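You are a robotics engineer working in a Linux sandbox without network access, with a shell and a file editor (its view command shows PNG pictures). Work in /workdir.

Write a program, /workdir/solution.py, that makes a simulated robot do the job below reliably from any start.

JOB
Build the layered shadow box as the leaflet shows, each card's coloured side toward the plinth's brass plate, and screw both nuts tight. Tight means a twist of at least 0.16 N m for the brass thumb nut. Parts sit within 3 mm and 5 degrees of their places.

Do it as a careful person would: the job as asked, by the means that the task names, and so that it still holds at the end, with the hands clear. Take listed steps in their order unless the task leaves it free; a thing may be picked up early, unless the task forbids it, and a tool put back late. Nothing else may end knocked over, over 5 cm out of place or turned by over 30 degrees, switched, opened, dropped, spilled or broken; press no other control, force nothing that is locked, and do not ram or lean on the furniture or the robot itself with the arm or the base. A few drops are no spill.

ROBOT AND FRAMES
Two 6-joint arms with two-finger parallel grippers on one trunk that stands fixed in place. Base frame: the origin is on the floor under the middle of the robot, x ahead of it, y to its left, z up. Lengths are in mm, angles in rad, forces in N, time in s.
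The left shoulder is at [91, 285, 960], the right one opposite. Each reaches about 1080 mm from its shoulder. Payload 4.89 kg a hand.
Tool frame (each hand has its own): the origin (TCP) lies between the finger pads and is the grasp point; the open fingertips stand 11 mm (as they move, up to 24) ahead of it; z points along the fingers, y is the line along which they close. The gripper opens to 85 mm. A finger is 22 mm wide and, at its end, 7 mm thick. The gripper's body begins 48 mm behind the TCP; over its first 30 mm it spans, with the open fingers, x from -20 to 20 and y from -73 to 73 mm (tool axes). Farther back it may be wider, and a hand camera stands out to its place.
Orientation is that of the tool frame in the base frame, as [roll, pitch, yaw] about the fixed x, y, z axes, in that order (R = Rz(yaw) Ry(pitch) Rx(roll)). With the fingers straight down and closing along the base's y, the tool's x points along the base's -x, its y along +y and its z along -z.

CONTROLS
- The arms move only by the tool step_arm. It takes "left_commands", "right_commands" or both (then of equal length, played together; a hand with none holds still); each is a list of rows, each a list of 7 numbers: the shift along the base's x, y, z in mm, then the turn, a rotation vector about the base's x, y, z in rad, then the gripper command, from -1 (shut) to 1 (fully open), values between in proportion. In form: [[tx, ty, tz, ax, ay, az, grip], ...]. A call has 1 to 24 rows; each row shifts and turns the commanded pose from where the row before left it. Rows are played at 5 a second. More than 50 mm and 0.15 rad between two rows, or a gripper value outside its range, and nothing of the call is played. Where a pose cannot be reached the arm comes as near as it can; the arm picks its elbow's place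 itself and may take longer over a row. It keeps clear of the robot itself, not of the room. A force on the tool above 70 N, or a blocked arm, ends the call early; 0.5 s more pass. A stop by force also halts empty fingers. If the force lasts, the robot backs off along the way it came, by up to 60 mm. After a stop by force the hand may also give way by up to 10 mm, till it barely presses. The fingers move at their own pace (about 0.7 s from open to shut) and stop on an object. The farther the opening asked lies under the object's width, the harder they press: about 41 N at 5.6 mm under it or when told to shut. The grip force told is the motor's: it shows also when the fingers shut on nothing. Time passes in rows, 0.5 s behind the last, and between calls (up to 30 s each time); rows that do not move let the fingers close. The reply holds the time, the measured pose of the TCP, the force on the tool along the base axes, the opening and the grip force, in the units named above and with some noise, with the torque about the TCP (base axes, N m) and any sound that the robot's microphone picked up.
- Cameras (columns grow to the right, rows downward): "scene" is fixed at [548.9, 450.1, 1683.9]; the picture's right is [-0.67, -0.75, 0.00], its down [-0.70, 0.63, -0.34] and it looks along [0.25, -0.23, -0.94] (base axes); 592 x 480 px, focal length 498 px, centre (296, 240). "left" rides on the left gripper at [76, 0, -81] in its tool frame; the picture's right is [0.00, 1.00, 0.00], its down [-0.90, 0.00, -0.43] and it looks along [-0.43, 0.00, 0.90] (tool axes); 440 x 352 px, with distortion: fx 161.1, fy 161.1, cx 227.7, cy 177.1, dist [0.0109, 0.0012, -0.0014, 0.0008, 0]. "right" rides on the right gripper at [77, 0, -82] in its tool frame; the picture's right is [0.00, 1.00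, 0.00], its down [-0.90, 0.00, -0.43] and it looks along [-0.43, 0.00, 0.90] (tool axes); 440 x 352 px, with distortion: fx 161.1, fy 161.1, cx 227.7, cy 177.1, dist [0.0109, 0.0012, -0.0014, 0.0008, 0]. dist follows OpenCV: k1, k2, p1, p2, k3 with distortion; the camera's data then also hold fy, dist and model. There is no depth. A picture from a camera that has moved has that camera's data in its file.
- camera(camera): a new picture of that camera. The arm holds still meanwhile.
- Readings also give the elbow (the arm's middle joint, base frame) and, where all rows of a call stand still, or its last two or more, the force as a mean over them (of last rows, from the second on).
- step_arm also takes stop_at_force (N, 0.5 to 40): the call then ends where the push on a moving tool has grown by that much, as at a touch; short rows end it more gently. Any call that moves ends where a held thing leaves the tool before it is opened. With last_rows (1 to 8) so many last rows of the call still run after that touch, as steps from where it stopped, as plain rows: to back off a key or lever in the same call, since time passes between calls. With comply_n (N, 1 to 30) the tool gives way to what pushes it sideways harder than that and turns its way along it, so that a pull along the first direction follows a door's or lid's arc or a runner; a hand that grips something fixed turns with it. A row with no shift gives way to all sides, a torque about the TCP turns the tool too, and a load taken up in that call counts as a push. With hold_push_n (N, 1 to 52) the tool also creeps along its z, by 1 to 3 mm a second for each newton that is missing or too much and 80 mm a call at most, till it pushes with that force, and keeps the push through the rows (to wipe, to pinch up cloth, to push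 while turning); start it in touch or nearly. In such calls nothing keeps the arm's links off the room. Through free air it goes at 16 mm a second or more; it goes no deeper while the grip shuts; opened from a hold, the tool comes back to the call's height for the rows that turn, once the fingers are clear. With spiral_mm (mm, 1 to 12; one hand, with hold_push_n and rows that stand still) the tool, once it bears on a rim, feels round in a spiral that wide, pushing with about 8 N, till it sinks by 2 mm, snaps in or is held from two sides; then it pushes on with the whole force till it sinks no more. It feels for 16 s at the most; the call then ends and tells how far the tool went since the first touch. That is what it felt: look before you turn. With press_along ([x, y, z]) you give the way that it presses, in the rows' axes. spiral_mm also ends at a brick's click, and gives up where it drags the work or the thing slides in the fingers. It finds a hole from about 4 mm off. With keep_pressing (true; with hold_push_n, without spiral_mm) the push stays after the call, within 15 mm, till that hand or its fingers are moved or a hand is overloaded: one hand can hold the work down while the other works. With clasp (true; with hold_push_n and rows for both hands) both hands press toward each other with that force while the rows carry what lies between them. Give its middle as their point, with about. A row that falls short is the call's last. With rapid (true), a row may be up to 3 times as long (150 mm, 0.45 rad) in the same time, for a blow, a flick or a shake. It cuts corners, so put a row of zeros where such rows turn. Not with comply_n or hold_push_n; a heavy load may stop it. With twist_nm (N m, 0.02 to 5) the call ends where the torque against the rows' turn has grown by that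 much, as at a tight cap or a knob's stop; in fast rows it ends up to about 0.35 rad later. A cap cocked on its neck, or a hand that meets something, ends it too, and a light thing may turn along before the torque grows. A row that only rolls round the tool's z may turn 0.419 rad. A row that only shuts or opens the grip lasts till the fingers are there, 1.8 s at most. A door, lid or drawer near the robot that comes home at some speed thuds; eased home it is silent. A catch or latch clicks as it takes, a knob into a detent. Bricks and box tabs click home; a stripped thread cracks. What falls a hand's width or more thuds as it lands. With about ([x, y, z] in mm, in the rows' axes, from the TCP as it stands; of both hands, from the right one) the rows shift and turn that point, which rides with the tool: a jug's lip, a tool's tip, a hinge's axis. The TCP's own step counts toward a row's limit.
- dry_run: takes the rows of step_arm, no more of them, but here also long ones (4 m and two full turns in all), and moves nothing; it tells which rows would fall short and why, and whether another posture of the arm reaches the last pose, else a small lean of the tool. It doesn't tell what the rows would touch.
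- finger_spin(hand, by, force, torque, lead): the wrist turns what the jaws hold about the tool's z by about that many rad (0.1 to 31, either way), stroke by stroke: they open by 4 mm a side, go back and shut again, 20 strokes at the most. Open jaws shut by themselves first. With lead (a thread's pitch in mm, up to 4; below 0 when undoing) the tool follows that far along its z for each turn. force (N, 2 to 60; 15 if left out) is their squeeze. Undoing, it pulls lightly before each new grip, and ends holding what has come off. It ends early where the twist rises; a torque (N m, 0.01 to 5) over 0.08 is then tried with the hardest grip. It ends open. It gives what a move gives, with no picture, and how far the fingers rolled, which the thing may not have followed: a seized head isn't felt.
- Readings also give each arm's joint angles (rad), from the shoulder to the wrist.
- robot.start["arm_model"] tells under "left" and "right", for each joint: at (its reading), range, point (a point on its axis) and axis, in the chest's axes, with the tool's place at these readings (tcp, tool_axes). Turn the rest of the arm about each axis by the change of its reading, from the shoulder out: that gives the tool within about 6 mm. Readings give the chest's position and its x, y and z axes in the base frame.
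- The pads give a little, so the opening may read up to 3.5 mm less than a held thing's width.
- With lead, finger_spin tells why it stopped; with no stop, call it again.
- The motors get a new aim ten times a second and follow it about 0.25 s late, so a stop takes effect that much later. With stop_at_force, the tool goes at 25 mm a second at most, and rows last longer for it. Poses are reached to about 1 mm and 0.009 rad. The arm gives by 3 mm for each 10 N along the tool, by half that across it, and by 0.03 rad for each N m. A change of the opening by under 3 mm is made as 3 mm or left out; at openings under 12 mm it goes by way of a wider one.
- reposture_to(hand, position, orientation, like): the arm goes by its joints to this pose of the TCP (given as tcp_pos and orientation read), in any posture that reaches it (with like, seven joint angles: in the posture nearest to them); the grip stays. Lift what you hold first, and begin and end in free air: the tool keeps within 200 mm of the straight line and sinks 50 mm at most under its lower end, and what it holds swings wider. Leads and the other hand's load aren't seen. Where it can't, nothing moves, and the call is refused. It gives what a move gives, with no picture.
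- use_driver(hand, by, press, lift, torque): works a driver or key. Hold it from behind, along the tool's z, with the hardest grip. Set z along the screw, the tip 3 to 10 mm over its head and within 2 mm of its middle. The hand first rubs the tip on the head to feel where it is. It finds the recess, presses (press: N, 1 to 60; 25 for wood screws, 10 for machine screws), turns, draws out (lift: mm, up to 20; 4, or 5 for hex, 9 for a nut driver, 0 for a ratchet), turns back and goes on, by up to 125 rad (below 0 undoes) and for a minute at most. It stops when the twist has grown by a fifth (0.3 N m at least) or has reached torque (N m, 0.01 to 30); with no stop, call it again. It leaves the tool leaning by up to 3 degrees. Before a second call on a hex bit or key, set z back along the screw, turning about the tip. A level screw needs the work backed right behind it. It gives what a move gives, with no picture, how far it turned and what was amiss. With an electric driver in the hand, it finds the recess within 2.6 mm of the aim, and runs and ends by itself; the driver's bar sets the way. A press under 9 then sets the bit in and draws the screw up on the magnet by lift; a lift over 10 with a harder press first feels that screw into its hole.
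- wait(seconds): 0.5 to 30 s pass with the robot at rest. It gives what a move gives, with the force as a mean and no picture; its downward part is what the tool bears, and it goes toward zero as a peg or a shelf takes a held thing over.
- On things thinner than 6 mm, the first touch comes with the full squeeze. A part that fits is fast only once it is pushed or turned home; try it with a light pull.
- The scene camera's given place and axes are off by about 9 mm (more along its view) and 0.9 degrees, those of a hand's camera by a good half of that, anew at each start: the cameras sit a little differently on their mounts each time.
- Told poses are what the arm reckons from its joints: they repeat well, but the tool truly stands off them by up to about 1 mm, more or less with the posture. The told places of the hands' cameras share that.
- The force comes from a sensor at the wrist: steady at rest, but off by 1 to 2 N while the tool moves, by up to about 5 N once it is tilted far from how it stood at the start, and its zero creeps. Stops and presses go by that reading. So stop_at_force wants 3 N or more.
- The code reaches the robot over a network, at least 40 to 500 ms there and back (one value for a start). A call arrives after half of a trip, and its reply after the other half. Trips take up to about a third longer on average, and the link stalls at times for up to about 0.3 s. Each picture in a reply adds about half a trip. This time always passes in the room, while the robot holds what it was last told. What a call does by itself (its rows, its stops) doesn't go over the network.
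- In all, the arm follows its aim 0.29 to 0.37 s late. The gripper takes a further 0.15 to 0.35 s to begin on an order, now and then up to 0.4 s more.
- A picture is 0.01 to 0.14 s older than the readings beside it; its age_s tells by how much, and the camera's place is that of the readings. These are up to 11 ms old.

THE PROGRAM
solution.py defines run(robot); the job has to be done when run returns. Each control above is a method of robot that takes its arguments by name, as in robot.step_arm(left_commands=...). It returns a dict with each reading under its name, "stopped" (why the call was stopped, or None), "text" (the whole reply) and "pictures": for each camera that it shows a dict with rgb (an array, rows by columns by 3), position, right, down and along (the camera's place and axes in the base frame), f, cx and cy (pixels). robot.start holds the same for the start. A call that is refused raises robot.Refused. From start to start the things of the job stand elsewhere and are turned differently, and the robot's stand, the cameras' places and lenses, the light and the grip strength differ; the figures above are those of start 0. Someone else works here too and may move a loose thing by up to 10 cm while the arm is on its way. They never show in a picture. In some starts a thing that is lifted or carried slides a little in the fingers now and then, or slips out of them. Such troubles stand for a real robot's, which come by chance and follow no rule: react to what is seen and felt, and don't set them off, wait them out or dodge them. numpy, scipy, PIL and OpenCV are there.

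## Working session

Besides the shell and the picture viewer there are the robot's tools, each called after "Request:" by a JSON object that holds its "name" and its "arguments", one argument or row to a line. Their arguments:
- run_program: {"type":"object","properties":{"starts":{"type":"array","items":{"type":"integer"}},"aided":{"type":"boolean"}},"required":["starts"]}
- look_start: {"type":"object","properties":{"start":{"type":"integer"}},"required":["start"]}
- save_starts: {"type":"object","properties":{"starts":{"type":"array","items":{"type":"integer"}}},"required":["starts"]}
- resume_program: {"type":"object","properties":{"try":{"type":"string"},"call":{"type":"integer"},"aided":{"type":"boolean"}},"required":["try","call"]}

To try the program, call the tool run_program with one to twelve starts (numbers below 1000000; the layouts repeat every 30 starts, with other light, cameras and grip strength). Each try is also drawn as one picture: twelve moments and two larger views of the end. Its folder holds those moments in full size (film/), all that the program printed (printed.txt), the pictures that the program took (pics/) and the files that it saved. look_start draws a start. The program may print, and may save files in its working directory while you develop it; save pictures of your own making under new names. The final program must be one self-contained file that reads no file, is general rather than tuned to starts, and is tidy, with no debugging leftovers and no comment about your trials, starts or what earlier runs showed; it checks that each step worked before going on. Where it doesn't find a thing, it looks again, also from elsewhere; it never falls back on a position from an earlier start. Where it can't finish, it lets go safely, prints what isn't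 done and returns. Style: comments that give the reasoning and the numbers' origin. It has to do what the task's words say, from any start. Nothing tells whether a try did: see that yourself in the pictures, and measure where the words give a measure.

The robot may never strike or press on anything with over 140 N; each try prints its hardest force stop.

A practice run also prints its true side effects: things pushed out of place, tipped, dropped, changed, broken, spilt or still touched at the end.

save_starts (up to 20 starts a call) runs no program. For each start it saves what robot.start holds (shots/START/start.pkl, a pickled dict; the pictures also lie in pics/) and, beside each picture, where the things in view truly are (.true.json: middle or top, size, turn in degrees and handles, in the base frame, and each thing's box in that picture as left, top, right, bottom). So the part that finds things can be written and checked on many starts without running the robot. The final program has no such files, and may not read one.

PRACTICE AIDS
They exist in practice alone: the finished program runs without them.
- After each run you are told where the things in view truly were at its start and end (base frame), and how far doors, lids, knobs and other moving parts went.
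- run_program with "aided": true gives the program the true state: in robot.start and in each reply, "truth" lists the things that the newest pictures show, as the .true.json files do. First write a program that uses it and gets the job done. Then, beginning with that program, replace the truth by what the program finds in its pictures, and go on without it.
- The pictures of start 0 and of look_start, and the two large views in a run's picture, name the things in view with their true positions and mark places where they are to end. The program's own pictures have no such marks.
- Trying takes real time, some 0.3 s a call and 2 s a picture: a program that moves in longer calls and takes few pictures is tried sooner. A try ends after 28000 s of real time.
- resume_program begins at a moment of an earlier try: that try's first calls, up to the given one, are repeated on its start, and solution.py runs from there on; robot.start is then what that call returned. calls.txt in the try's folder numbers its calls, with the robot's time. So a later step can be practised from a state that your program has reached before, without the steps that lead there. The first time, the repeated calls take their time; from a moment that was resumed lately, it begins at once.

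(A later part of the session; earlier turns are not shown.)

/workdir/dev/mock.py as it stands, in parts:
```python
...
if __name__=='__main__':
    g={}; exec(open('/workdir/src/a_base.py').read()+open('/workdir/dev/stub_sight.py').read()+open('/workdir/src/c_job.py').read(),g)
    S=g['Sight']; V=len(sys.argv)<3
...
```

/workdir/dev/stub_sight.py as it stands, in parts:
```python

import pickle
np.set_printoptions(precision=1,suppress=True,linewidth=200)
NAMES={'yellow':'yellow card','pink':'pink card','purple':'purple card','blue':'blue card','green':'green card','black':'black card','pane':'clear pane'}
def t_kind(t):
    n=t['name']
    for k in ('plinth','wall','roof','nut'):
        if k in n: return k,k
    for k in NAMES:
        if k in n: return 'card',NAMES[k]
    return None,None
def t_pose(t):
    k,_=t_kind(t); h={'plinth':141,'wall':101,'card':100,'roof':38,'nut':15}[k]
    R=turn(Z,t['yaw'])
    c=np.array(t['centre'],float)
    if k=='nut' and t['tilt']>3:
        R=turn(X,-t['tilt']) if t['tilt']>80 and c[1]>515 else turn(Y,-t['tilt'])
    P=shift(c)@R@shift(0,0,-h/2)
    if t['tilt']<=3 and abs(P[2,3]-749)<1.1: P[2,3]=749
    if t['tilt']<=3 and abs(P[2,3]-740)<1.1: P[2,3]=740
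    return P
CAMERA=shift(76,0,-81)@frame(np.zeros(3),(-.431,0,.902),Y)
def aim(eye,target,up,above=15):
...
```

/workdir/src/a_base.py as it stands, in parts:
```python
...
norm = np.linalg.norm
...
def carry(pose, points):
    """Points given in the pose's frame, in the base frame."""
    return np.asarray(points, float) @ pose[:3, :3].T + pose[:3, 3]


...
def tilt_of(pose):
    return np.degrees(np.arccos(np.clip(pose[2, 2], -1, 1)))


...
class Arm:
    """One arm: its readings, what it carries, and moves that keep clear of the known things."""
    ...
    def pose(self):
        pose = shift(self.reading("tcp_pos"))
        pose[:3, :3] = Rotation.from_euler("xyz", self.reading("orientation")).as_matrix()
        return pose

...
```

Request:
{"name": "run_program", "arguments": {
  "starts": [0,3],
  "aided": true
}}

```text
start 0: the program ran to its end; ended at 866 s after 310 calls; force stops 0; side effects: none; picture: runs/010_start0/film.png
truly, at the start (base frame, mm): weighted plinth middle [855.0, 255.0, 820.0], turned -90.0 degrees; grooved side wall middle [719.0, 73.0, 799.0], turned 180.0 degrees; grooved side wall middle [659.0, 73.0, 799.0], turned 0.0 degrees; yellow sky card middle [790.0, 437.0, 799.0], turned -90.0 degrees; pink mountain card middle [795.0, 73.0, 799.0], turned -90.0 degrees; purple hill card middle [930.0, 437.0, 799.0], turned -90.0 degrees; blue sail card middle [930.0, 73.0, 799.0], turned -90.0 degrees; green tree card middle [860.0, 437.0, 799.0], turned -90.0 degrees; black grass card middle [720.0, 437.0, 799.0], turned -90.0 degrees; clear pane middle [862.0, 73.0, 799.0], turned -90.0 degrees; crested roof middle [694.0, 255.0, 768.0], turned -90.0 degrees; brass thumb nut middle [635.0, 559.0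, 747.0], turned 175.0 degrees; brass thumb nut middle [822.0, 420.0, 756.0], turned 10.0 degrees
truly, at the end (base frame, mm): weighted plinth middle [855.0, 255.0, 820.0], turned -90.0 degrees; grooved side wall middle [855.0, 188.0, 819.0], turned 90.0 degrees; grooved side wall middle [854.0, 322.0, 819.0], turned -90.0 degrees; yellow sky card middle [897.0, 255.0, 819.0], turned -89.0 degrees; pink mountain card middle [883.0, 255.0, 819.0], turned -90.0 degrees; purple hill card middle [868.0, 255.0, 819.0], turned -90.0 degrees; blue sail card middle [855.0, 254.0, 819.0], turned -90.0 degrees; green tree card middle [841.0, 255.0, 819.0], turned -90.0 degrees; black grass card middle [827.0, 255.0, 819.0], turned -90.0 degrees; clear pane middle [813.0, 255.0, 819.0], turned -90.0 degrees; crested roof middle [855.0, 255.0, 889.0], turned -90.0 degrees; brass thumb nut middle [855.0, 325.0, 885.0], turned -132.0 degrees; brass thumb nut middle [856.0, 185.0, 885.0], turned -17.0 degrees; cream project board middle [790.0, 255.0, 754.0], turned -90.0 degrees
stage [661. 543. 740.] merit 90.2 pen 5.5 tcp [605.6 410.7 979.8] op 32.9 
t=417.4 gripped tcp [660.5 533.3 770.3] op 23.9 nut off [0.  0.  0.5] yaw 176.0 tilt 0
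t=419.1 lifted tcp [660.7 533.2 795.3] op 23.9 nut off [-0.1  0.2 -0.4] yaw 176.0 tilt 0
a thumb nut: the nut slipped out of the fingers
  !! t=428.6 nut expected [661.1 542.9 764.9] is [663.0, 479.0, 756.0] 162.0 0
   found nut [663.0, 479.0, 756.0] 162.0 0
t=428.6 stage [663. 479. 749.] merit 92.2 pen 4.6 tcp [630.9 409.8 981.6] op 32.0 
t=442.8 gripped tcp [663.5 476.7 781.5] op 23.7 nut off [0.  0.  0.5] yaw 163.0 tilt 1
t=444.5 lifted tcp [663.5 476.8 806.7] op 23.7 nut off [-0.3 -0.7 -0.8] yaw 163.0 tilt 1
a thumb nut: the nut slipped out of the fingers
  !! t=453.8 nut expected [663.3 479.7 774.3] is [672.0, 254.0, 756.0] -115.0 0
   found nut [672.0, 254.0, 756.0] -115.0 0
t=466.2 gripped tcp [672.3 254.  776.6] op 23.7 nut off [0.  0.  0.5] yaw -115.0 tilt 1
t=467.9 lifted tcp [672.3 254.1 801.9] op 23.7 nut off [-0.3 -0.2 -0.1] yaw -115.0 tilt 1
t=470.9 hover tcp [855.  324.9 924.1] op 23.7 nut off [-1.1  0.2 -0.3] yaw -109.0 tilt 0
t=543.8 spin None 18.326 tcp [854.2 325.5 908.5] op 35.2 
t=605.6 spin None 15.708 tcp [854.1 325.8 906. ] op 35.2 
t=640.2 spin the twist at the wrist rose to the torque asked for 3.962 tcp [854.2 325.9 905.7] op 35.2 
   seated nut ([854.0, 326.0, 885.0], -131.0, 0)
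t=641.9 done a thumb nut tcp [854.3 325.6 940.9] op 32.4 
t=641.9 stage [822. 420. 749.] merit 87.2 pen 5.2 tcp [854.3 325.6 940.9] op 32.4 
t=656.5 gripped tcp [811.7 418.7 777.9] op 23.9 nut off [0.  1.  0.5] yaw 10.0 tilt 0
t=658.2 lifted tcp [811.4 418.7 802.4] op 23.9 nut off [ 0.6  0.3 -0.3] yaw 10.0 tilt 0
t=660.7 over spot tcp [660.6 253.2 802. ] op 23.9 nut off [0.4 0.1 0.1] yaw 1.0 tilt 1
   found nut [671.0, 255.0, 756.0] 0.0 0
t=680.7 gripped tcp [671.1 254.6 776.6] op 23.9 nut off [0.  0.  0.5] yaw 0.0 tilt 0
t=682.4 lifted tcp [670.7 254.4 801.7] op 23.9 nut off [-0.8  0.6 -0.9] yaw 0.0 tilt 0
t=685.4 hover tcp [854.7 185.3 924.1] op 23.9 nut off [-0.6  0.6 -0.3] yaw 0.0 tilt 0
t=693.7 caught tcp [854.4 184.2 917.8] op 23.9 nut off [-0.3 -0.3 -0. ] yaw 0.0 tilt 0
t=763.6 spin None 18.5 tcp [856.2 185.4 910.6] op 35.6 
t=826.7 spin None 15.708 tcp [856.5 185.1 908.9] op 35.6 
t=861.4 spin the twist at the wrist rose to the torque asked for 3.508 tcp [855.7 185.3 908.3] op 36.3 
   seated nut ([856.0, 185.0, 885.0], -17.0, 0)
t=863.1 done a thumb nut tcp [855.3 185.2 943.2] op 32.4

start 3: the program ran to its end; ended at 823 s after 291 calls; force stops 0; side effects: none; picture: runs/010_start3/film.png
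truly, at the start (base frame, mm): weighted plinth middle [855.0, 255.0, 820.0], turned -90.0 degrees; grooved side wall middle [719.0, 73.0, 799.0], turned 180.0 degrees; grooved side wall middle [659.0, 73.0, 799.0], turned 0.0 degrees; yellow sky card middle [790.0, 437.0, 799.0], turned -90.0 degrees; pink mountain card middle [795.0, 73.0, 799.0], turned -90.0 degrees; purple hill card middle [930.0, 437.0, 799.0], turned -90.0 degrees; blue sail card middle [930.0, 73.0, 799.0], turned -90.0 degrees; green tree card middle [860.0, 437.0, 799.0], turned -90.0 degrees; black grass card middle [720.0, 437.0, 799.0], turned -90.0 degrees; clear pane middle [862.0, 73.0, 799.0], turned -90.0 degrees; crested roof middle [694.0, 255.0, 768.0], turned -90.0 degrees; brass thumb nut middle [600.0, 323.0, 749.0], turned 92.0 degrees; brass thumb nut middle [655.0, 560.0, 747.0], turned -111.0 degrees
truly, at the end (base frame, mm): weighted plinth middle [855.0, 255.0, 820.0], turned -90.0 degrees; grooved side wall middle [855.0, 188.0, 819.0], turned 90.0 degrees; grooved side wall middle [855.0, 322.0, 819.0], turned -90.0 degrees; yellow sky card middle [897.0, 255.0, 819.0], turned -90.0 degrees; pink mountain card middle [883.0, 255.0, 819.0], turned -90.0 degrees; purple hill card middle [868.0, 256.0, 819.0], turned -90.0 degrees; blue sail card middle [855.0, 255.0, 819.0], turned -90.0 degrees; green tree card middle [840.0, 255.0, 819.0], turned -90.0 degrees; black grass card middle [827.0, 256.0, 819.0], turned -90.0 degrees; clear pane middle [813.0, 255.0, 819.0], turned -90.0 degrees; crested roof middle [855.0, 255.0, 889.0], turned -90.0 degrees; brass thumb nut middle [855.0, 325.0, 885.0], turned 77.0 degrees; brass thumb nut middle [855.0, 185.0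, 885.0], turned -79.0 degrees; cream project board middle [790.0, 255.0, 754.0], turned -90.0 degrees
 gripped tcp [708.1 187.1 788.5] op 12.0 roof off [0. 0. 0.] yaw -90.0 tilt 0
t=361.3 lifted tcp [708.3 187.2 818.1] op 12.0 roof off [-0.4 -0.2  0.1] yaw -90.0 tilt 0
t=364.5 hover tcp [854.8 254.4 937.5] op 12.0 roof off [ 0.1  0.6 -0.3] yaw -90.0 tilt 0
   seated roof ([856.0, 255.0, 889.0], -90.0, 0)
t=378.1 done the roof tcp [855.7 255.2 947.3] op 30.0 
   found nut [600.0, 323.0, 749.0] 92.0 27
   found nut [655.0, 560.0, 747.0] -111.0 0
t=384.4 stage [603.4 323.  742.3] merit 94.4 pen 2.5 tcp [622.  411.3 981. ] op 30.0 
t=398.1 gripped tcp [589.1 323.3 771. ] op 23.7 nut off [0. 0. 0.] yaw 92.0 tilt 27
t=399.7 lifted tcp [588.7 323.1 796. ] op 23.7 nut off [ 0.5  0.3 -0.3] yaw 92.0 tilt 27
t=401.6 over spot tcp [669.7 255.8 805.1] op 23.7 nut off [ 0.3 -0.4  0.2] yaw 97.0 tilt 8
   found nut [671.0, 254.0, 756.0] 98.0 0
t=419.9 gripped tcp [671.  254.  776.4] op 23.7 nut off [0.  0.  0.5] yaw 98.0 tilt 0
t=421.5 lifted tcp [671.7 253.7 801.4] op 23.7 nut off [-0.7  0.2  0.4] yaw 98.0 tilt 0
t=424.4 hover tcp [855.  325.3 923.4] op 23.7 nut off [0.1 0.7 0.4] yaw 100.0 tilt 0
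t=498.4 spin None 18.326 tcp [854.6 325.  909.5] op 35.6 
t=559.6 spin None 15.708 tcp [854.6 324.9 907.5] op 35.6 
t=595.4 spin the twist at the wrist rose to the torque asked for 3.979 tcp [854.6 325.1 907. ] op 35.6 
   seated nut ([855.0, 325.0, 885.0], 77.0, 0)
t=597.0 done a thumb nut tcp [854.8 325.2 942.3] op 32.3 
t=597.0 stage [655. 560. 740.] merit 89.3 pen 6.0 tcp [854.8 325.2 942.3] op 32.3 
t=612.6 gripped tcp [649.7 547.6 768.9] op 23.9 nut off [ 0.  -1.   0.5] yaw -111.0 tilt 0
t=614.2 lifted tcp [649.6 547.9 794.3] op 23.9 nut off [0.5 0.8 0.1] yaw -111.0 tilt 0
t=617.1 over spot tcp [676.  243.6 803.4] op 23.9 nut off [-0.4  0.3 -0.1] yaw -60.0 tilt 0
   found nut [671.0, 255.0, 756.0] -60.0 0
t=636.5 gripped tcp [671.2 254.9 776.5] op 23.9 nut off [-1.   0.   0.5] yaw -60.0 tilt 0
t=638.2 lifted tcp [671.  254.7 801.7] op 23.9 nut off [-1.   0.3  0.1] yaw -60.0 tilt 0
t=641.0 hover tcp [855.2 185.2 924.3] op 23.9 nut off [-1.2 -0.2 -0.5] yaw -60.0 tilt 0
t=648.8 caught tcp [854.6 184.3 917.9] op 23.9 nut off [-0.6 -0.3 -0.1] yaw -60.0 tilt 0
t=720.0 spin None 18.5 tcp [854.2 184.6 908.9] op 36.0 
t=783.6 spin None 15.708 tcp [853.9 184.9 907. ] op 36.0 
t=818.5 spin the twist at the wrist rose to the torque asked for 3.526 tcp [854.3 184.9 906.3] op 36.4 
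   seated nut ([855.0, 185.0, 885.0], -79.0, 0)
t=820.1 done a thumb nut tcp [854.4 184.9 941.5] op 32.3
```

```bash
cd /workdir; for s in 0 3; do echo == $s; grep -v -E "gripped|lifted|done|seated" runs/010_start$s/printed.txt | head -50 | cut -c1-170; done
```

```text
== 0
t=47.0 hover tcp [855.1 322.7 999. ] op 20.0 wall off [ 0.7  0.2 -0.5] yaw -90.0 tilt 1
t=54.9 caught tcp [855.3 322.4 975.8] op 20.0 wall off [ 0.7  0.9 -0.3] yaw -90.0 tilt 0
t=92.5 hover tcp [854.9 187.4 998.8] op 20.0 wall off [0.1 0.3 0.7] yaw 90.0 tilt 1
t=100.5 caught tcp [855.  187.6 974.7] op 20.0 wall off [-0.1 -0.4  0.8] yaw 90.0 tilt 0
t=142.4 hover tcp [897.1 236.8 986.2] op 2.8 yellow card off [-0.1 -0.2 -0.3] yaw -90.0 tilt 0
t=175.2 hover tcp [882.6 254.8 986.3] op 2.8 pink card off [0.3 0.3 0.8] yaw -90.0 tilt 0
  !! slid [ 0.3  0.  -1.8] 0
t=203.2 hover tcp [869.2 249.7 986.1] op 2.8 purple card off [-0.1 -0.2  0.2] yaw -90.0 tilt 1
t=234.0 hover tcp [855.3 260.6 986. ] op 2.8 blue card off [-0.1 -0.7  1.2] yaw -90.0 tilt 0
t=266.4 hover tcp [840.7 249.3 986.9] op 2.8 green card off [-0.6  1.   0.4] yaw -90.0 tilt 1
t=298.4 hover tcp [827.1 249.8 985.3] op 2.8 black card off [-0.9  1.3 -0.1] yaw -90.0 tilt 1
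t=330.6 hover tcp [813.  255.5 986.7] op 2.8 clear pane off [-0.1  0.5  0.4] yaw -90.0 tilt 0
t=369.5 hover tcp [854.5 254.8 937.2] op 12.0 roof off [ 0.6  0.1 -0. ] yaw -90.0 tilt 1
   found nut [635.0, 559.0, 747.0] 175.0 0
   found nut [822.0, 420.0, 756.0] 10.0 0
t=390.6 stage [635. 559. 740.] merit 88.8 pen 5.2 tcp [793.1 385.  975.4] op 29.9 
  !! t=395.7 nut expected [635. 559. 740.] is [661.0, 543.0, 747.0] 176.0 0
a thumb nut: the nut is not where it was
   found nut [661.0, 543.0, 747.0] 176.0 0
t=402.6 stage [661. 543. 740.] merit 90.2 pen 5.5 tcp [605.6 410.7 979.8] op 32.9 
a thumb nut: the nut slipped out of the fingers
  !! t=428.6 nut expected [661.1 542.9 764.9] is [663.0, 479.0, 756.0] 162.0 0
   found nut [663.0, 479.0, 756.0] 162.0 0
t=428.6 stage [663. 479. 749.] merit 92.2 pen 4.6 tcp [630.9 409.8 981.6] op 32.0 
a thumb nut: the nut slipped out of the fingers
  !! t=453.8 nut expected [663.3 479.7 774.3] is [672.0, 254.0, 756.0] -115.0 0
   found nut [672.0, 254.0, 756.0] -115.0 0
t=470.9 hover tcp [855.  324.9 924.1] op 23.7 nut off [-1.1  0.2 -0.3] yaw -109.0 tilt 0
t=543.8 spin None 18.326 tcp [854.2 325.5 908.5] op 35.2 
t=605.6 spin None 15.708 tcp [854.1 325.8 906. ] op 35.2 
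t=640.2 spin the twist at the wrist rose to the torque asked for 3.962 tcp [854.2 325.9 905.7] op 35.2 
t=641.9 stage [822. 420. 749.] merit 87.2 pen 5.2 tcp [854.3 325.6 940.9] op 32.4 
t=660.7 over spot tcp [660.6 253.2 802. ] op 23.9 nut off [0.4 0.1 0.1] yaw 1.0 tilt 1
   found nut [671.0, 255.0, 756.0] 0.0 0
t=685.4 hover tcp [854.7 185.3 924.1] op 23.9 nut off [-0.6  0.6 -0.3] yaw 0.0 tilt 0
t=693.7 caught tcp [854.4 184.2 917.8] op 23.9 nut off [-0.3 -0.3 -0. ] yaw 0.0 tilt 0
t=763.6 spin None 18.5 tcp [856.2 185.4 910.6] op 35.6 
t=826.7 spin None 15.708 tcp [856.5 185.1 908.9] op 35.6 
t=861.4 spin the twist at the wrist rose to the torque asked for 3.508 tcp [855.7 185.3 908.3] op 36.3 
== 3
t=45.6 hover tcp [854.9 322.4 998.6] op 20.0 wall off [ 0.2  0.5 -0.1] yaw -90.0 tilt 1
t=52.5 caught tcp [855.  322.5 991.6] op 20.0 wall off [ 0.1  0.4 -0.1] yaw -90.0 tilt 1
t=89.8 hover tcp [854.8 187.1 999.4] op 20.0 wall off [-0.1  1.  -0.9] yaw 90.0 tilt 1
t=97.3 caught tcp [855.2 187.5 974.8] op 20.0 wall off [ 0.   0.4 -0.3] yaw 90.0 tilt 0
t=140.2 hover tcp [897.5 237.4 986.9] op 2.8 yellow card off [0.5 0.2 0. ] yaw -90.0 tilt 0
t=171.4 hover tcp [883.  254.6 987.2] op 2.8 pink card off [ 0.7 -0.6 -0.1] yaw -90.0 tilt 0
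t=201.9 hover tcp [869.6 250.1 985.6] op 2.8 purple card off [-0.6  0.1 -0.4] yaw -90.0 tilt 1
t=229.2 hover tcp [854.4 260.2 986.7] op 2.8 blue card off [ 0.4 -0.3 -0.5] yaw -90.0 tilt 0
t=260.8 hover tcp [841.2 250.3 985.7] op 2.8 green card off [-0.1  0.1  0.6] yaw -90.0 tilt 1
t=291.0 hover tcp [826.5 250.4 986.6] op 2.8 black card off [-0.4 -0.1  0.7] yaw -90.0 tilt 1
t=317.4 hover tcp [812.4 254.8 987.4] op 2.8 clear pane off [ 0.4 -0.7 -0.3] yaw -90.0 tilt 0
  !! t=340.6 roof expected [694. 255. 749.] is [708.0, 187.0, 768.0] -90.0 0
the roof: the roof is not where it was
   found roof [708.0, 187.0, 768.0] -90.0 0
t=364.5 hover tcp [854.8 254.4 937.5] op 12.0 roof off [ 0.1  0.6 -0.3] yaw -90.0 tilt 0
   found nut [600.0, 323.0, 749.0] 92.0 27
   found nut [655.0, 560.0, 747.0] -111.0 0
t=384.4 stage [603.4 323.  742.3] merit 94.4 pen 2.5 tcp [622.  411.3 981. ] op 30.0 
t=401.6 over spot tcp [669.7 255.8 805.1] op 23.7 nut off [ 0.3 -0.4  0.2] yaw 97.0 tilt 8
   found nut [671.0, 254.0, 756.0] 98.0 0
t=424.4 hover tcp [855.  325.3 923.4] op 23.7 nut off [0.1 0.7 0.4] yaw 100.0 tilt 0
t=498.4 spin None 18.326 tcp [854.6 325.  909.5] op 35.6 
t=559.6 spin None 15.708 tcp [854.6 324.9 907.5] op 35.6 
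t=595.4 spin the twist at the wrist rose to the torque asked for 3.979 tcp [854.6 325.1 907. ] op 35.6 
t=597.0 stage [655. 560. 740.] merit 89.3 pen 6.0 tcp [854.8 325.2 942.3] op 32.3 
t=617.1 over spot tcp [676.  243.6 803.4] op 23.9 nut off [-0.4  0.3 -0.1] yaw -60.0 tilt 0
   found nut [671.0, 255.0, 756.0] -60.0 0
t=641.0 hover tcp [855.2 185.2 924.3] op 23.9 nut off [-1.2 -0.2 -0.5] yaw -60.0 tilt 0
t=648.8 caught tcp [854.6 184.3 917.9] op 23.9 nut off [-0.6 -0.3 -0.1] yaw -60.0 tilt 0
t=720.0 spin None 18.5 tcp [854.2 184.6 908.9] op 36.0 
t=783.6 spin None 15.708 tcp [853.9 184.9 907. ] op 36.0 
t=818.5 spin the twist at the wrist rose to the torque asked for 3.526 tcp [854.3 184.9 906.3] op 36.4 
```

```bash
cd /workdir; python3 - <<'E'
s=open('dev/stub_sight.py').read()
s=s.replace("import pickle\n","""import pickle
_print=print
def print(*a):
    with open('log.txt','a') as f: _print(*a,file=f)
    if str(a[0]).startswith('Stopped'): _print(*a)
_take=Arm.take
def take(self,reply):
    load=self.load; t0=self.world.readings['t']; p0=self.pose[:3,3]
    try: return _take(self,reply)
    except Slipped:
        print(f"  ## slip {load.name} call t {t0}..{reply['t']} from {p0} at {self.pose[:3,3]} {reply['stopped']}"); raise
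    finally:
        if self.load and self.hand=='left' and 'truth' in reply:
            c=[t for t in reply['truth'] if t_kind(t)[1]==load.name]; h={'wall':101,'card':100,'roof':38,'nut':15}[load.kind]; mid=carry(load.pose,(0,0,h/2))
            if c:
                t=min(c,key=lambda t:norm(t['centre']-mid)); off=self.pose[:3,:3].T@(t['centre']-mid); dt=t['tilt']-tilt_of(load.pose)
                key=np.r_[off,dt]
                if norm(key-getattr(self,'key',0))>2.2: print(f"  ## inhand t {reply['t']} {load.name} off(tool) {off} tilt {t['tilt']} vs {tilt_of(load.pose):.1f} tcp {self.pose[:3,3]}"); self.key=key
        elif self.hand=='left': self.key=0
Arm.take=take
""")
open('dev/stub_sight.py','w').write(s)
E
cat src/a_base.py dev/stub_sight.py src/c_job.py > solution.py; cd /tmp && python3 /workdir/dev/mock.py 0
```

```text
== start 0
  t=31.9 wall tcp [659.  73. 850.] z [  0.   0. -10.] x [ 0. -1.  0.] spare [59.1]
  t=58.4 wall tcp [719.  73. 850.] z [  0.  -0. -10.] x [-0. -1.  0.] spare [60.6]
  t=91.0 yellow card tcp [790.  419.6 856.9] z [ 0.   1.7 -9.8] x [0.  1.  0.2] spare [26.1]
  t=112.8 pink card tcp [795.   73.  857.1] z [  0.  -0. -10.] x [0. 1. 0.] spare [65.]
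  t=134.4 purple card tcp [930.  432.2 856.2] z [ 0.   3.4 -9.4] x [0.  0.9 0.3] spare [41.9]
  t=156.0 blue card tcp [923.5  77.8 856. ] z [ 0.6 -3.4 -9.4] x [ 0.   0.9 -0.3] spare [27.2]
  t=177.6 green card tcp [860.  432.2 856.2] z [-0.   3.4 -9.4] x [0.  0.9 0.3] spare [45.1]
  t=199.0 black card tcp [720.  432.2 856.2] z [-0.   3.4 -9.4] x [0.  0.9 0.3] spare [45.1]
  t=219.8 clear pane tcp [862.   73.  857.1] z [ -0.   0. -10.] x [0. 1. 0.] spare [37.9]
  t=247.1 roof tcp [694.  255.  788.2] z [ -0.   0. -10.] x [0. 1. 0.] spare [65.]
   stage [635. 559. 740.] merit 88.8 pen 5.2  10
  t=269.9 nut tcp [634.5 549.1 769.2] z [ 0.3  6.9 -7.3] x [0.  0.7 0.7] spare [23.]
   staged [670. 255. 749.] 0
  t=288.4 nut tcp [670.  255.  776.3] z [  0.   0. -10.] x [-1.  0.  0.] spare [65.]
   stage [822. 420. 749.] merit 87.2 pen 5.2  11
  t=447.9 nut tcp [812.1 417.9 777.6] z [ 6.8  1.6 -7.2] x [-0.7 -0.2 -0.7] spare [23.1]
   staged [670. 255. 749.] 0
  t=464.6 nut tcp [670.  255.  776.3] z [ -0.  -0. -10.] x [-1.  0.  0.] spare [65.]
   sim 618.8 calls 148 cpu 6.6
```

Request:
{"name": "run_program", "arguments": {
  "starts": [31,37,38,39,43,47,48,49,51,54,57,58],
  "aided": true
}}

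```text
start 31: the program ran to its end; ended at 685 s after 294 calls; force stops 0; side effects: none; picture: runs/011_start31/film.png
truly, at the start (base frame, mm): weighted plinth middle [855.0, 255.0, 820.0], turned -90.0 degrees; grooved side wall middle [719.0, 73.0, 799.0], turned 180.0 degrees; grooved side wall middle [659.0, 73.0, 799.0], turned 0.0 degrees; yellow sky card middle [790.0, 437.0, 799.0], turned -90.0 degrees; pink mountain card middle [795.0, 73.0, 799.0], turned -90.0 degrees; purple hill card middle [930.0, 437.0, 799.0], turned -90.0 degrees; blue sail card middle [930.0, 73.0, 799.0], turned -90.0 degrees; green tree card middle [860.0, 437.0, 799.0], turned -90.0 degrees; black grass card middle [720.0, 437.0, 799.0], turned -90.0 degrees; clear pane middle [862.0, 73.0, 799.0], turned -90.0 degrees; crested roof middle [694.0, 255.0, 768.0], turned -90.0 degrees; brass thumb nut middle [828.0, 525.0, 752.0], turned 175.0 degrees; brass thumb nut middle [825.0, 381.0, 756.0], turned 149.0 degrees
truly, at the end (base frame, mm): weighted plinth middle [855.0, 255.0, 820.0], turned -90.0 degrees; grooved side wall middle [855.0, 188.0, 819.0], turned 90.0 degrees; grooved side wall middle [855.0, 322.0, 819.0], turned -90.0 degrees; yellow sky card middle [897.0, 255.0, 819.0], turned -90.0 degrees; pink mountain card middle [884.0, 256.0, 819.0], turned -90.0 degrees; purple hill card middle [869.0, 256.0, 819.0], turned -90.0 degrees; blue sail card middle [855.0, 255.0, 819.0], turned -90.0 degrees; green tree card middle [841.0, 255.0, 819.0], turned -90.0 degrees; black grass card middle [827.0, 255.0, 819.0], turned -90.0 degrees; clear pane middle [813.0, 254.0, 819.0], turned -90.0 degrees; crested roof middle [956.0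, 248.0, 813.0], turned -90.0 degrees; brass thumb nut middle [855.0, 325.0, 885.0], turned -60.0 degrees; brass thumb nut middle [825.0, 381.0, 756.0], turned 149.0 degrees; cream project board middle [790.0, 255.0, 754.0], turned -90.0 degrees; shadow box leaflet middle [1079.0, 255.0, 873.0], turned -90.0 degrees
Stopped: a thumb nut failed four times. Done so far: ['the first wall', 'placing the plinth', 'the second wall', 'the yellow card', 'the pink card', 'the purple card', 'the blue card', 'the green card', 'the black card', 'the clear pane', 'the roof', 'a thumb nut']

start 37: the program ran to its end; ended at 93 s after 46 calls; force stops 0; side effects: none; picture: runs/011_start37/film.png
truly, at the start (base frame, mm): weighted plinth middle [855.0, 255.0, 820.0], turned -90.0 degrees; grooved side wall middle [719.0, 73.0, 799.0], turned 180.0 degrees; grooved side wall middle [659.0, 73.0, 799.0], turned 0.0 degrees; yellow sky card middle [790.0, 437.0, 799.0], turned -90.0 degrees; pink mountain card middle [795.0, 73.0, 799.0], turned -90.0 degrees; purple hill card middle [930.0, 437.0, 799.0], turned -90.0 degrees; blue sail card middle [930.0, 73.0, 799.0], turned -90.0 degrees; green tree card middle [860.0, 437.0, 799.0], turned -90.0 degrees; black grass card middle [720.0, 437.0, 799.0], turned -90.0 degrees; clear pane middle [862.0, 73.0, 799.0], turned -90.0 degrees; crested roof middle [694.0, 255.0, 768.0], turned -90.0 degrees; brass thumb nut middle [647.0, 523.0, 747.0], turned 152.0 degrees; brass thumb nut middle [894.0, 442.0, 756.0], turned 13.0 degrees
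truly, at the end (base frame, mm): weighted plinth middle [855.0, 255.0, 820.0], turned -90.0 degrees; grooved side wall middle [663.0, 91.0, 774.0], turned -91.0 degrees; grooved side wall middle [855.0, 322.0, 819.0], turned -90.0 degrees; yellow sky card middle [790.0, 437.0, 799.0], turned -90.0 degrees; pink mountain card middle [795.0, 73.0, 799.0], turned -90.0 degrees; purple hill card middle [930.0, 437.0, 799.0], turned -90.0 degrees; blue sail card middle [930.0, 73.0, 799.0], turned -90.0 degrees; green tree card middle [860.0, 437.0, 799.0], turned -90.0 degrees; black grass card middle [720.0, 437.0, 799.0], turned -90.0 degrees; clear pane middle [862.0, 73.0, 799.0], turned -90.0 degrees; crested roof middle [694.0, 255.0, 768.0], turned -90.0 degrees; brass thumb nut middle [647.0, 523.0, 747.0], turned 152.0 degrees; brass thumb nut middle [894.0, 442.0, 756.0], turned 12.0 degrees; cream project board middle [790.0, 255.0, 754.0], turned -90.0 degrees; shadow box leaflet middle [1079.0, 255.0, 873.0], turned -90.0 degrees
Stopped: fallen. Done so far: ['the first wall', 'placing the plinth']

start 38: the program ran to its end; ended at 773 s after 281 calls; force stops 0; side effects: none; picture: runs/011_start38/film.png
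truly, at the start (base frame, mm): weighted plinth middle [855.0, 305.0, 820.0], turned -90.0 degrees; grooved side wall middle [719.0, 123.0, 799.0], turned 180.0 degrees; grooved side wall middle [659.0, 123.0, 799.0], turned 0.0 degrees; yellow sky card middle [790.0, 487.0, 799.0], turned -90.0 degrees; pink mountain card middle [795.0, 123.0, 799.0], turned -90.0 degrees; purple hill card middle [930.0, 487.0, 799.0], turned -90.0 degrees; blue sail card middle [930.0, 123.0, 799.0], turned -90.0 degrees; green tree card middle [860.0, 487.0, 799.0], turned -90.0 degrees; black grass card middle [720.0, 487.0, 799.0], turned -90.0 degrees; clear pane middle [862.0, 123.0, 799.0], turned -90.0 degrees; crested roof middle [694.0, 305.0, 768.0], turned -90.0 degrees; brass thumb nut middle [753.0, 538.0, 756.0], turned 154.0 degrees; brass thumb nut middle [601.0, 396.0, 750.0], turned 165.0 degrees
truly, at the end (base frame, mm): weighted plinth middle [854.0, 305.0, 820.0], turned -90.0 degrees; grooved side wall middle [854.0, 237.0, 819.0], turned 90.0 degrees; grooved side wall middle [854.0, 372.0, 819.0], turned -90.0 degrees; yellow sky card middle [897.0, 305.0, 819.0], turned -90.0 degrees; pink mountain card middle [882.0, 304.0, 819.0], turned -90.0 degrees; purple hill card middle [868.0, 305.0, 819.0], turned -90.0 degrees; blue sail card middle [854.0, 304.0, 819.0], turned -90.0 degrees; green tree card middle [840.0, 305.0, 819.0], turned -90.0 degrees; black grass card middle [826.0, 305.0, 819.0], turned -90.0 degrees; clear pane middle [812.0, 304.0, 819.0], turned -90.0 degrees; crested roof middle [854.0, 304.0, 889.0], turned -90.0 degrees; brass thumb nut middle [855.0, 375.0, 885.0], turned -22.0 degrees; brass thumb nut middle [854.0,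 235.0, 885.0], turned 138.0 degrees; cream project board middle [790.0, 305.0, 754.0], turned -90.0 degrees

start 39: the program ran to its end; ended at 121 s after 74 calls; force stops 0; side effects: none; picture: runs/011_start39/film.png
truly, at the start (base frame, mm): weighted plinth middle [905.0, 305.0, 820.0], turned -90.0 degrees; grooved side wall middle [769.0, 123.0, 799.0], turned 180.0 degrees; grooved side wall middle [709.0, 123.0, 799.0], turned 0.0 degrees; yellow sky card middle [840.0, 487.0, 799.0], turned -90.0 degrees; pink mountain card middle [845.0, 123.0, 799.0], turned -90.0 degrees; purple hill card middle [980.0, 487.0, 799.0], turned -90.0 degrees; blue sail card middle [980.0, 123.0, 799.0], turned -90.0 degrees; green tree card middle [910.0, 487.0, 799.0], turned -90.0 degrees; black grass card middle [770.0, 487.0, 799.0], turned -90.0 degrees; clear pane middle [912.0, 123.0, 799.0], turned -90.0 degrees; crested roof middle [744.0, 305.0, 768.0], turned -90.0 degrees; brass thumb nut middle [948.0, 514.0, 756.0], turned 10.0 degrees; brass thumb nut middle [727.0, 516.0, 756.0], turned 81.0 degrees; cream project board middle [840.0, 305.0, 754.0], turned -90.0 degrees
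truly, at the end (base frame, mm): weighted plinth middle [883.0, 306.0, 820.0], turned -88.0 degrees; grooved side wall middle [769.0, 123.0, 799.0], turned 180.0 degrees; grooved side wall middle [880.0, 373.0, 819.0], turned -89.0 degrees; yellow sky card middle [840.0, 487.0, 799.0], turned -90.0 degrees; pink mountain card middle [845.0, 123.0, 799.0], turned -90.0 degrees; purple hill card middle [980.0, 487.0, 799.0], turned -90.0 degrees; blue sail card middle [980.0, 123.0, 799.0], turned -90.0 degrees; green tree card middle [910.0, 487.0, 799.0], turned -90.0 degrees; black grass card middle [770.0, 487.0, 799.0], turned -90.0 degrees; clear pane middle [912.0, 123.0, 799.0], turned -90.0 degrees; crested roof middle [744.0, 305.0, 768.0], turned -90.0 degrees; brass thumb nut middle [948.0, 514.0, 756.0], turned 10.0 degrees; brass thumb nut middle [727.0, 516.0, 756.0], turned 81.0 degrees; cream project board middle [840.0, 305.0, 754.0], turned -90.0 degrees; shadow box leaflet middle [1129.0, 305.0, 873.0], turned -90.0 degrees
Stopped: the plinth cannot be brought within reach. Done so far: ['the first wall']

start 43: the program ran to its end; ended at 918 s after 299 calls; force stops 0; side effects: none; picture: runs/011_start43/film.png
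truly, at the start (base frame, mm): weighted plinth middle [838.0, 320.0, 820.0], turned 86.0 degrees; grooved side wall middle [719.0, 123.0, 799.0], turned 180.0 degrees; grooved side wall middle [659.0, 123.0, 799.0], turned 0.0 degrees; yellow sky card middle [790.0, 487.0, 799.0], turned -90.0 degrees; pink mountain card middle [795.0, 123.0, 799.0], turned -90.0 degrees; purple hill card middle [930.0, 487.0, 799.0], turned -90.0 degrees; blue sail card middle [930.0, 123.0, 799.0], turned -90.0 degrees; green tree card middle [860.0, 487.0, 799.0], turned -90.0 degrees; black grass card middle [720.0, 487.0, 799.0], turned -90.0 degrees; clear pane middle [862.0, 123.0, 799.0], turned -90.0 degrees; crested roof middle [694.0, 305.0, 768.0], turned -90.0 degrees; brass thumb nut middle [624.0, 534.0, 756.0], turned -155.0 degrees; brass thumb nut middle [687.0, 549.0, 756.0], turned 141.0 degrees
truly, at the end (base frame, mm): weighted plinth middle [837.0, 320.0, 820.0], turned 86.0 degrees; grooved side wall middle [833.0, 254.0, 819.0], turned 86.0 degrees; grooved side wall middle [842.0, 387.0, 819.0], turned -93.0 degrees; yellow sky card middle [795.0, 323.0, 819.0], turned 86.0 degrees; pink mountain card middle [809.0, 322.0, 819.0], turned 86.0 degrees; purple hill card middle [824.0, 321.0, 819.0], turned 86.0 degrees; blue sail card middle [838.0, 321.0, 819.0], turned 86.0 degrees; green tree card middle [852.0, 319.0, 819.0], turned 86.0 degrees; black grass card middle [866.0, 319.0, 819.0], turned 86.0 degrees; clear pane middle [880.0, 319.0, 819.0], turned 86.0 degrees; crested roof middle [837.0, 321.0, 889.0], turned 86.0 degrees; brass thumb nut middle [842.0, 390.0, 885.0], turned -21.0 degrees; brass thumb nut middle [833.0, 250.0, 885.0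], turned -24.0 degrees; cream project board middle [790.0, 305.0, 754.0], turned -90.0 degrees

start 47: the program ran to its end; ended at 801 s after 285 calls; force stops 0; side effects: none; picture: runs/011_start47/film.png
truly, at the start (base frame, mm): weighted plinth middle [853.0, 259.0, 820.0], turned -90.0 degrees; grooved side wall middle [717.0, 77.0, 799.0], turned -180.0 degrees; grooved side wall middle [657.0, 77.0, 799.0], turned 0.0 degrees; yellow sky card middle [788.0, 441.0, 799.0], turned -90.0 degrees; pink mountain card middle [793.0, 77.0, 799.0], turned -90.0 degrees; purple hill card middle [928.0, 442.0, 799.0], turned -90.0 degrees; blue sail card middle [928.0, 78.0, 799.0], turned -90.0 degrees; green tree card middle [858.0, 441.0, 799.0], turned -90.0 degrees; black grass card middle [718.0, 441.0, 799.0], turned -90.0 degrees; clear pane middle [860.0, 77.0, 799.0], turned -90.0 degrees; crested roof middle [685.0, 214.0, 768.0], turned -176.0 degrees; brass thumb nut middle [947.0, 553.0, 747.0], turned 22.0 degrees; brass thumb nut middle [613.0, 318.0, 756.0], turned 60.0 degrees
truly, at the end (base frame, mm): weighted plinth middle [853.0, 260.0, 820.0], turned -90.0 degrees; grooved side wall middle [853.0, 192.0, 819.0], turned 91.0 degrees; grooved side wall middle [852.0, 326.0, 819.0], turned -90.0 degrees; yellow sky card middle [895.0, 259.0, 819.0], turned -90.0 degrees; pink mountain card middle [880.0, 260.0, 819.0], turned -90.0 degrees; purple hill card middle [866.0, 259.0, 819.0], turned -90.0 degrees; blue sail card middle [853.0, 259.0, 819.0], turned -90.0 degrees; green tree card middle [838.0, 259.0, 819.0], turned -90.0 degrees; black grass card middle [825.0, 259.0, 819.0], turned -90.0 degrees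; clear pane middle [811.0, 259.0, 819.0], turned -90.0 degrees; crested roof middle [853.0, 259.0, 889.0], turned -89.0 degrees; brass thumb nut middle [852.0, 330.0, 885.0], turned -135.0 degrees; brass thumb nut middle [853.0, 190.0, 885.0], turned 49.0 degrees; cream project board middle [788.0, 259.0, 754.0], turned -90.0 degrees

start 48: the program ran to its end; ended at 871 s after 319 calls; force stops 0; side effects: none; picture: runs/011_start48/film.png
truly, at the start (base frame, mm): weighted plinth middle [870.0, 242.0, 820.0], turned -176.0 degrees; grooved side wall middle [719.0, 73.0, 799.0], turned 180.0 degrees; grooved side wall middle [659.0, 73.0, 799.0], turned 0.0 degrees; yellow sky card middle [790.0, 437.0, 799.0], turned -90.0 degrees; pink mountain card middle [795.0, 73.0, 799.0], turned -90.0 degrees; purple hill card middle [930.0, 437.0, 799.0], turned -90.0 degrees; blue sail card middle [930.0, 73.0, 799.0], turned -90.0 degrees; green tree card middle [860.0, 437.0, 799.0], turned -90.0 degrees; black grass card middle [720.0, 437.0, 799.0], turned -90.0 degrees; clear pane middle [862.0, 73.0, 799.0], turned -90.0 degrees; crested roof middle [694.0, 255.0, 768.0], turned -90.0 degrees; brass thumb nut middle [626.0, 524.0, 752.0], turned 1.0 degrees; brass thumb nut middle [678.0, 480.0, 756.0], turned -142.0 degrees
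truly, at the end (base frame, mm): weighted plinth middle [868.0, 256.0, 820.0], turned -92.0 degrees; grooved side wall middle [870.0, 323.0, 819.0], turned -92.0 degrees; grooved side wall middle [866.0, 190.0, 819.0], turned 88.0 degrees; yellow sky card middle [910.0, 255.0, 819.0], turned -92.0 degrees; pink mountain card middle [896.0, 256.0, 819.0], turned -92.0 degrees; purple hill card middle [882.0, 257.0, 819.0], turned -92.0 degrees; blue sail card middle [868.0, 256.0, 819.0], turned -92.0 degrees; green tree card middle [853.0, 258.0, 819.0], turned -92.0 degrees; black grass card middle [839.0, 258.0, 819.0], turned -92.0 degrees; clear pane middle [826.0, 258.0, 819.0], turned -92.0 degrees; crested roof middle [869.0, 256.0, 889.0], turned -92.0 degrees; brass thumb nut middle [865.0, 186.0, 885.0], turned 85.0 degrees; brass thumb nut middle [870.0, 326.0, 885.0], turned -135.0 degrees; cream project board middle [790.0, 255.0, 754.0], turned -90.0 degrees

start 49: the program ran to its end; ended at 797 s after 285 calls; force stops 0; side effects: none; picture: runs/011_start49/film.png
truly, at the start (base frame, mm): weighted plinth middle [855.0, 355.0, 820.0], turned -90.0 degrees; grooved side wall middle [719.0, 173.0, 799.0], turned 180.0 degrees; grooved side wall middle [659.0, 173.0, 799.0], turned 0.0 degrees; yellow sky card middle [790.0, 537.0, 799.0], turned -90.0 degrees; pink mountain card middle [795.0, 173.0, 799.0], turned -90.0 degrees; purple hill card middle [930.0, 537.0, 799.0], turned -90.0 degrees; blue sail card middle [930.0, 173.0, 799.0], turned -90.0 degrees; green tree card middle [860.0, 537.0, 799.0], turned -90.0 degrees; black grass card middle [720.0, 537.0, 799.0], turned -90.0 degrees; clear pane middle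 [862.0, 173.0, 799.0], turned -90.0 degrees; crested roof middle [694.0, 355.0, 768.0], turned -90.0 degrees; brass thumb nut middle [682.0, 505.0, 756.0], turned 76.0 degrees; brass thumb nut middle [602.0, 549.0, 751.0], turned -105.0 degrees
truly, at the end (base frame, mm): weighted plinth middle [854.0, 356.0, 820.0], turned -91.0 degrees; grooved side wall middle [853.0, 289.0, 819.0], turned 89.0 degrees; grooved side wall middle [855.0, 423.0, 819.0], turned -91.0 degrees; yellow sky card middle [896.0, 356.0, 819.0], turned -91.0 degrees; pink mountain card middle [881.0, 356.0, 819.0], turned -91.0 degrees; purple hill card middle [868.0, 357.0, 819.0], turned -91.0 degrees; blue sail card middle [854.0, 356.0, 819.0], turned -91.0 degrees; green tree card middle [839.0, 357.0, 819.0], turned -91.0 degrees; black grass card middle [826.0, 356.0, 819.0], turned -91.0 degrees; clear pane middle [812.0, 356.0, 819.0], turned -91.0 degrees; crested roof middle [854.0, 356.0, 889.0], turned -91.0 degrees; brass thumb nut middle [855.0, 426.0, 885.0], turned 39.0 degrees; brass thumb nut middle [853.0, 286.0, 885.0], turned -132.0 degrees; cream project board middle [790.0, 355.0, 754.0], turned -90.0 degrees; red hole punch knob middle [820.0, -440.0, 848.0], slid to -0.0 (shut 0.0, open 12.0)
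truly, parts that move: red hole punch knob slides from 0 (shut) to 12 (open) mm: -0 at the start, -0 to -0 on the way, -0 at the end

start 51: the program ran to its end; ended at 840 s after 291 calls; force stops 0; side effects: none; picture: runs/011_start51/film.png
truly, at the start (base frame, mm): weighted plinth middle [855.0, 255.0, 820.0], turned -90.0 degrees; grooved side wall middle [719.0, 73.0, 799.0], turned 180.0 degrees; grooved side wall middle [659.0, 73.0, 799.0], turned 0.0 degrees; yellow sky card middle [790.0, 437.0, 799.0], turned -90.0 degrees; pink mountain card middle [795.0, 73.0, 799.0], turned -90.0 degrees; purple hill card middle [930.0, 437.0, 799.0], turned -90.0 degrees; blue sail card middle [930.0, 73.0, 799.0], turned -90.0 degrees; green tree card middle [860.0, 437.0, 799.0], turned -90.0 degrees; black grass card middle [720.0, 437.0, 799.0], turned -90.0 degrees; clear pane middle [862.0, 73.0, 799.0], turned -90.0 degrees; crested roof middle [694.0, 255.0, 768.0], turned -90.0 degrees; brass thumb nut middle [957.0, 411.0, 756.0], turned 178.0 degrees; brass thumb nut middle [690.0, 378.0, 756.0], turned -4.0 degrees
truly, at the end (base frame, mm): weighted plinth middle [860.0, 258.0, 820.0], turned -86.0 degrees; grooved side wall middle [864.0, 191.0, 819.0], turned 94.0 degrees; grooved side wall middle [856.0, 324.0, 819.0], turned -87.0 degrees; yellow sky card middle [901.0, 259.0, 819.0], turned -87.0 degrees; pink mountain card middle [888.0, 258.0, 819.0], turned -86.0 degrees; purple hill card middle [874.0, 258.0, 819.0], turned -87.0 degrees; blue sail card middle [860.0, 258.0, 819.0], turned -86.0 degrees; green tree card middle [846.0, 256.0, 819.0], turned -87.0 degrees; black grass card middle [832.0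, 255.0, 819.0], turned -86.0 degrees; clear pane middle [818.0, 255.0, 819.0], turned -87.0 degrees; crested roof middle [860.0, 257.0, 889.0], turned -86.0 degrees; brass thumb nut middle [855.0, 327.0, 885.0], turned 41.0 degrees; brass thumb nut middle [864.0, 188.0, 885.0], turned -31.0 degrees; cream project board middle [790.0, 255.0, 754.0], turned -90.0 degrees

start 54: the program ran to its end; ended at 767 s after 280 calls; force stops 0; side effects: none; picture: runs/011_start54/film.png
truly, at the start (base frame, mm): weighted plinth middle [855.0, 255.0, 820.0], turned -90.0 degrees; grooved side wall middle [719.0, 73.0, 799.0], turned 180.0 degrees; grooved side wall middle [659.0, 73.0, 799.0], turned 0.0 degrees; yellow sky card middle [790.0, 437.0, 799.0], turned -90.0 degrees; pink mountain card middle [795.0, 73.0, 799.0], turned -90.0 degrees; purple hill card middle [930.0, 437.0, 799.0], turned -90.0 degrees; blue sail card middle [930.0, 73.0, 799.0], turned -90.0 degrees; green tree card middle [860.0, 437.0, 799.0], turned -90.0 degrees; black grass card middle [720.0, 437.0, 799.0], turned -90.0 degrees; clear pane middle [862.0, 73.0, 799.0], turned -90.0 degrees; crested roof middle [694.0, 255.0, 768.0], turned -90.0 degrees; brass thumb nut middle [601.0, 449.0, 749.0], turned 77.0 degrees; brass thumb nut middle [790.0, 552.0, 747.0], turned 84.0 degrees
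truly, at the end (base frame, mm): weighted plinth middle [854.0, 255.0, 820.0], turned -90.0 degrees; grooved side wall middle [854.0, 188.0, 819.0], turned 91.0 degrees; grooved side wall middle [854.0, 322.0, 819.0], turned -90.0 degrees; yellow sky card middle [896.0, 255.0, 819.0], turned -90.0 degrees; pink mountain card middle [882.0, 254.0, 819.0], turned -89.0 degrees; purple hill card middle [868.0, 255.0, 819.0], turned -89.0 degrees; blue sail card middle [855.0, 255.0, 819.0], turned -90.0 degrees; green tree card middle [840.0, 254.0, 819.0], turned -90.0 degrees; black grass card middle [826.0, 254.0, 819.0], turned -90.0 degrees; clear pane middle [812.0, 254.0, 819.0], turned -90.0 degrees; crested roof middle [854.0, 254.0, 889.0], turned -90.0 degrees; brass thumb nut middle [854.0, 325.0, 885.0], turned -125.0 degrees; brass thumb nut middle [855.0, 185.0, 885.0], turned 101.0 degrees; cream project board middle [790.0, 255.0, 754.0], turned -90.0 degrees

start 57: the program ran to its end; ended at 131 s after 70 calls; force stops 0; side effects: none; picture: runs/011_start57/film.png
truly, at the start (base frame, mm): weighted plinth middle [905.0, 305.0, 820.0], turned -90.0 degrees; grooved side wall middle [769.0, 123.0, 799.0], turned 180.0 degrees; grooved side wall middle [709.0, 123.0, 799.0], turned 0.0 degrees; yellow sky card middle [840.0, 487.0, 799.0], turned -90.0 degrees; pink mountain card middle [845.0, 123.0, 799.0], turned -90.0 degrees; purple hill card middle [980.0, 487.0, 799.0], turned -90.0 degrees; blue sail card middle [980.0, 123.0, 799.0], turned -90.0 degrees; green tree card middle [910.0, 487.0, 799.0], turned -90.0 degrees; black grass card middle [770.0, 487.0, 799.0], turned -90.0 degrees; clear pane middle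 [912.0, 123.0, 799.0], turned -90.0 degrees; crested roof middle [744.0, 305.0, 768.0], turned -90.0 degrees; brass thumb nut middle [707.0, 458.0, 756.0], turned 79.0 degrees; brass thumb nut middle [652.0, 556.0, 751.0], turned -126.0 degrees
truly, at the end (base frame, mm): weighted plinth middle [896.0, 305.0, 820.0], turned -88.0 degrees; grooved side wall middle [769.0, 123.0, 799.0], turned 180.0 degrees; grooved side wall middle [894.0, 372.0, 819.0], turned -88.0 degrees; yellow sky card middle [840.0, 487.0, 799.0], turned -90.0 degrees; pink mountain card middle [845.0, 123.0, 799.0], turned -90.0 degrees; purple hill card middle [980.0, 487.0, 799.0], turned -90.0 degrees; blue sail card middle [980.0, 123.0, 799.0], turned -90.0 degrees; green tree card middle [910.0, 487.0, 799.0], turned -90.0 degrees; black grass card middle [770.0, 487.0, 799.0], turned -90.0 degrees; clear pane middle [912.0, 123.0, 799.0], turned -90.0 degrees; crested roof middle [744.0, 305.0, 768.0], turned -90.0 degrees; brass thumb nut middle [707.0, 458.0, 756.0], turned 79.0 degrees; brass thumb nut middle [652.0, 556.0, 751.0], turned -125.0 degrees; cream project board middle [840.0, 305.0, 754.0], turned -90.0 degrees; shadow box leaflet middle [1129.0, 305.0, 873.0], turned -90.0 degrees
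Stopped: placing the plinth failed four times. Done so far: ['the first wall']

start 58: the program ran to its end; ended at 770 s after 279 calls; force stops 0; side effects: none; picture: runs/011_start58/film.png
truly, at the start (base frame, mm): weighted plinth middle [855.0, 255.0, 820.0], turned -90.0 degrees; grooved side wall middle [719.0, 73.0, 799.0], turned 180.0 degrees; grooved side wall middle [659.0, 73.0, 799.0], turned 0.0 degrees; yellow sky card middle [790.0, 437.0, 799.0], turned -90.0 degrees; pink mountain card middle [795.0, 73.0, 799.0], turned -90.0 degrees; purple hill card middle [930.0, 437.0, 799.0], turned -90.0 degrees; blue sail card middle [930.0, 73.0, 799.0], turned -90.0 degrees; green tree card middle [860.0, 437.0, 799.0], turned -90.0 degrees; black grass card middle [720.0, 437.0, 799.0], turned -90.0 degrees; clear pane middle [862.0, 73.0, 799.0], turned -90.0 degrees; crested roof middle [694.0, 255.0, 768.0], turned -90.0 degrees; brass thumb nut middle [623.0, 500.0, 756.0], turned 79.0 degrees; brass thumb nut middle [953.0, 309.0, 756.0], turned -164.0 degrees; cream project board middle [790.0, 255.0, 754.0], turned -90.0 degrees
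truly, at the end (base frame, mm): weighted plinth middle [854.0, 255.0, 820.0], turned -90.0 degrees; grooved side wall middle [855.0, 188.0, 819.0], turned 91.0 degrees; grooved side wall middle [854.0, 322.0, 819.0], turned -90.0 degrees; yellow sky card middle [896.0, 256.0, 819.0], turned -90.0 degrees; pink mountain card middle [883.0, 256.0, 819.0], turned -89.0 degrees; purple hill card middle [868.0, 256.0, 819.0], turned -89.0 degrees; blue sail card middle [855.0, 255.0, 819.0], turned -90.0 degrees; green tree card middle [840.0, 256.0, 819.0], turned -90.0 degrees; black grass card middle [826.0, 255.0, 819.0], turned -90.0 degrees; clear pane middle [813.0, 254.0, 819.0], turned -90.0 degrees; crested roof middle [854.0, 255.0, 889.0], turned -90.0 degrees; brass thumb nut middle [854.0, 325.0, 885.0], turned 50.0 degrees; brass thumb nut middle [855.0, 185.0, 885.0], turned -94.0 degrees; cream project board middle [790.0, 255.0, 754.0], turned -90.0 degrees
```

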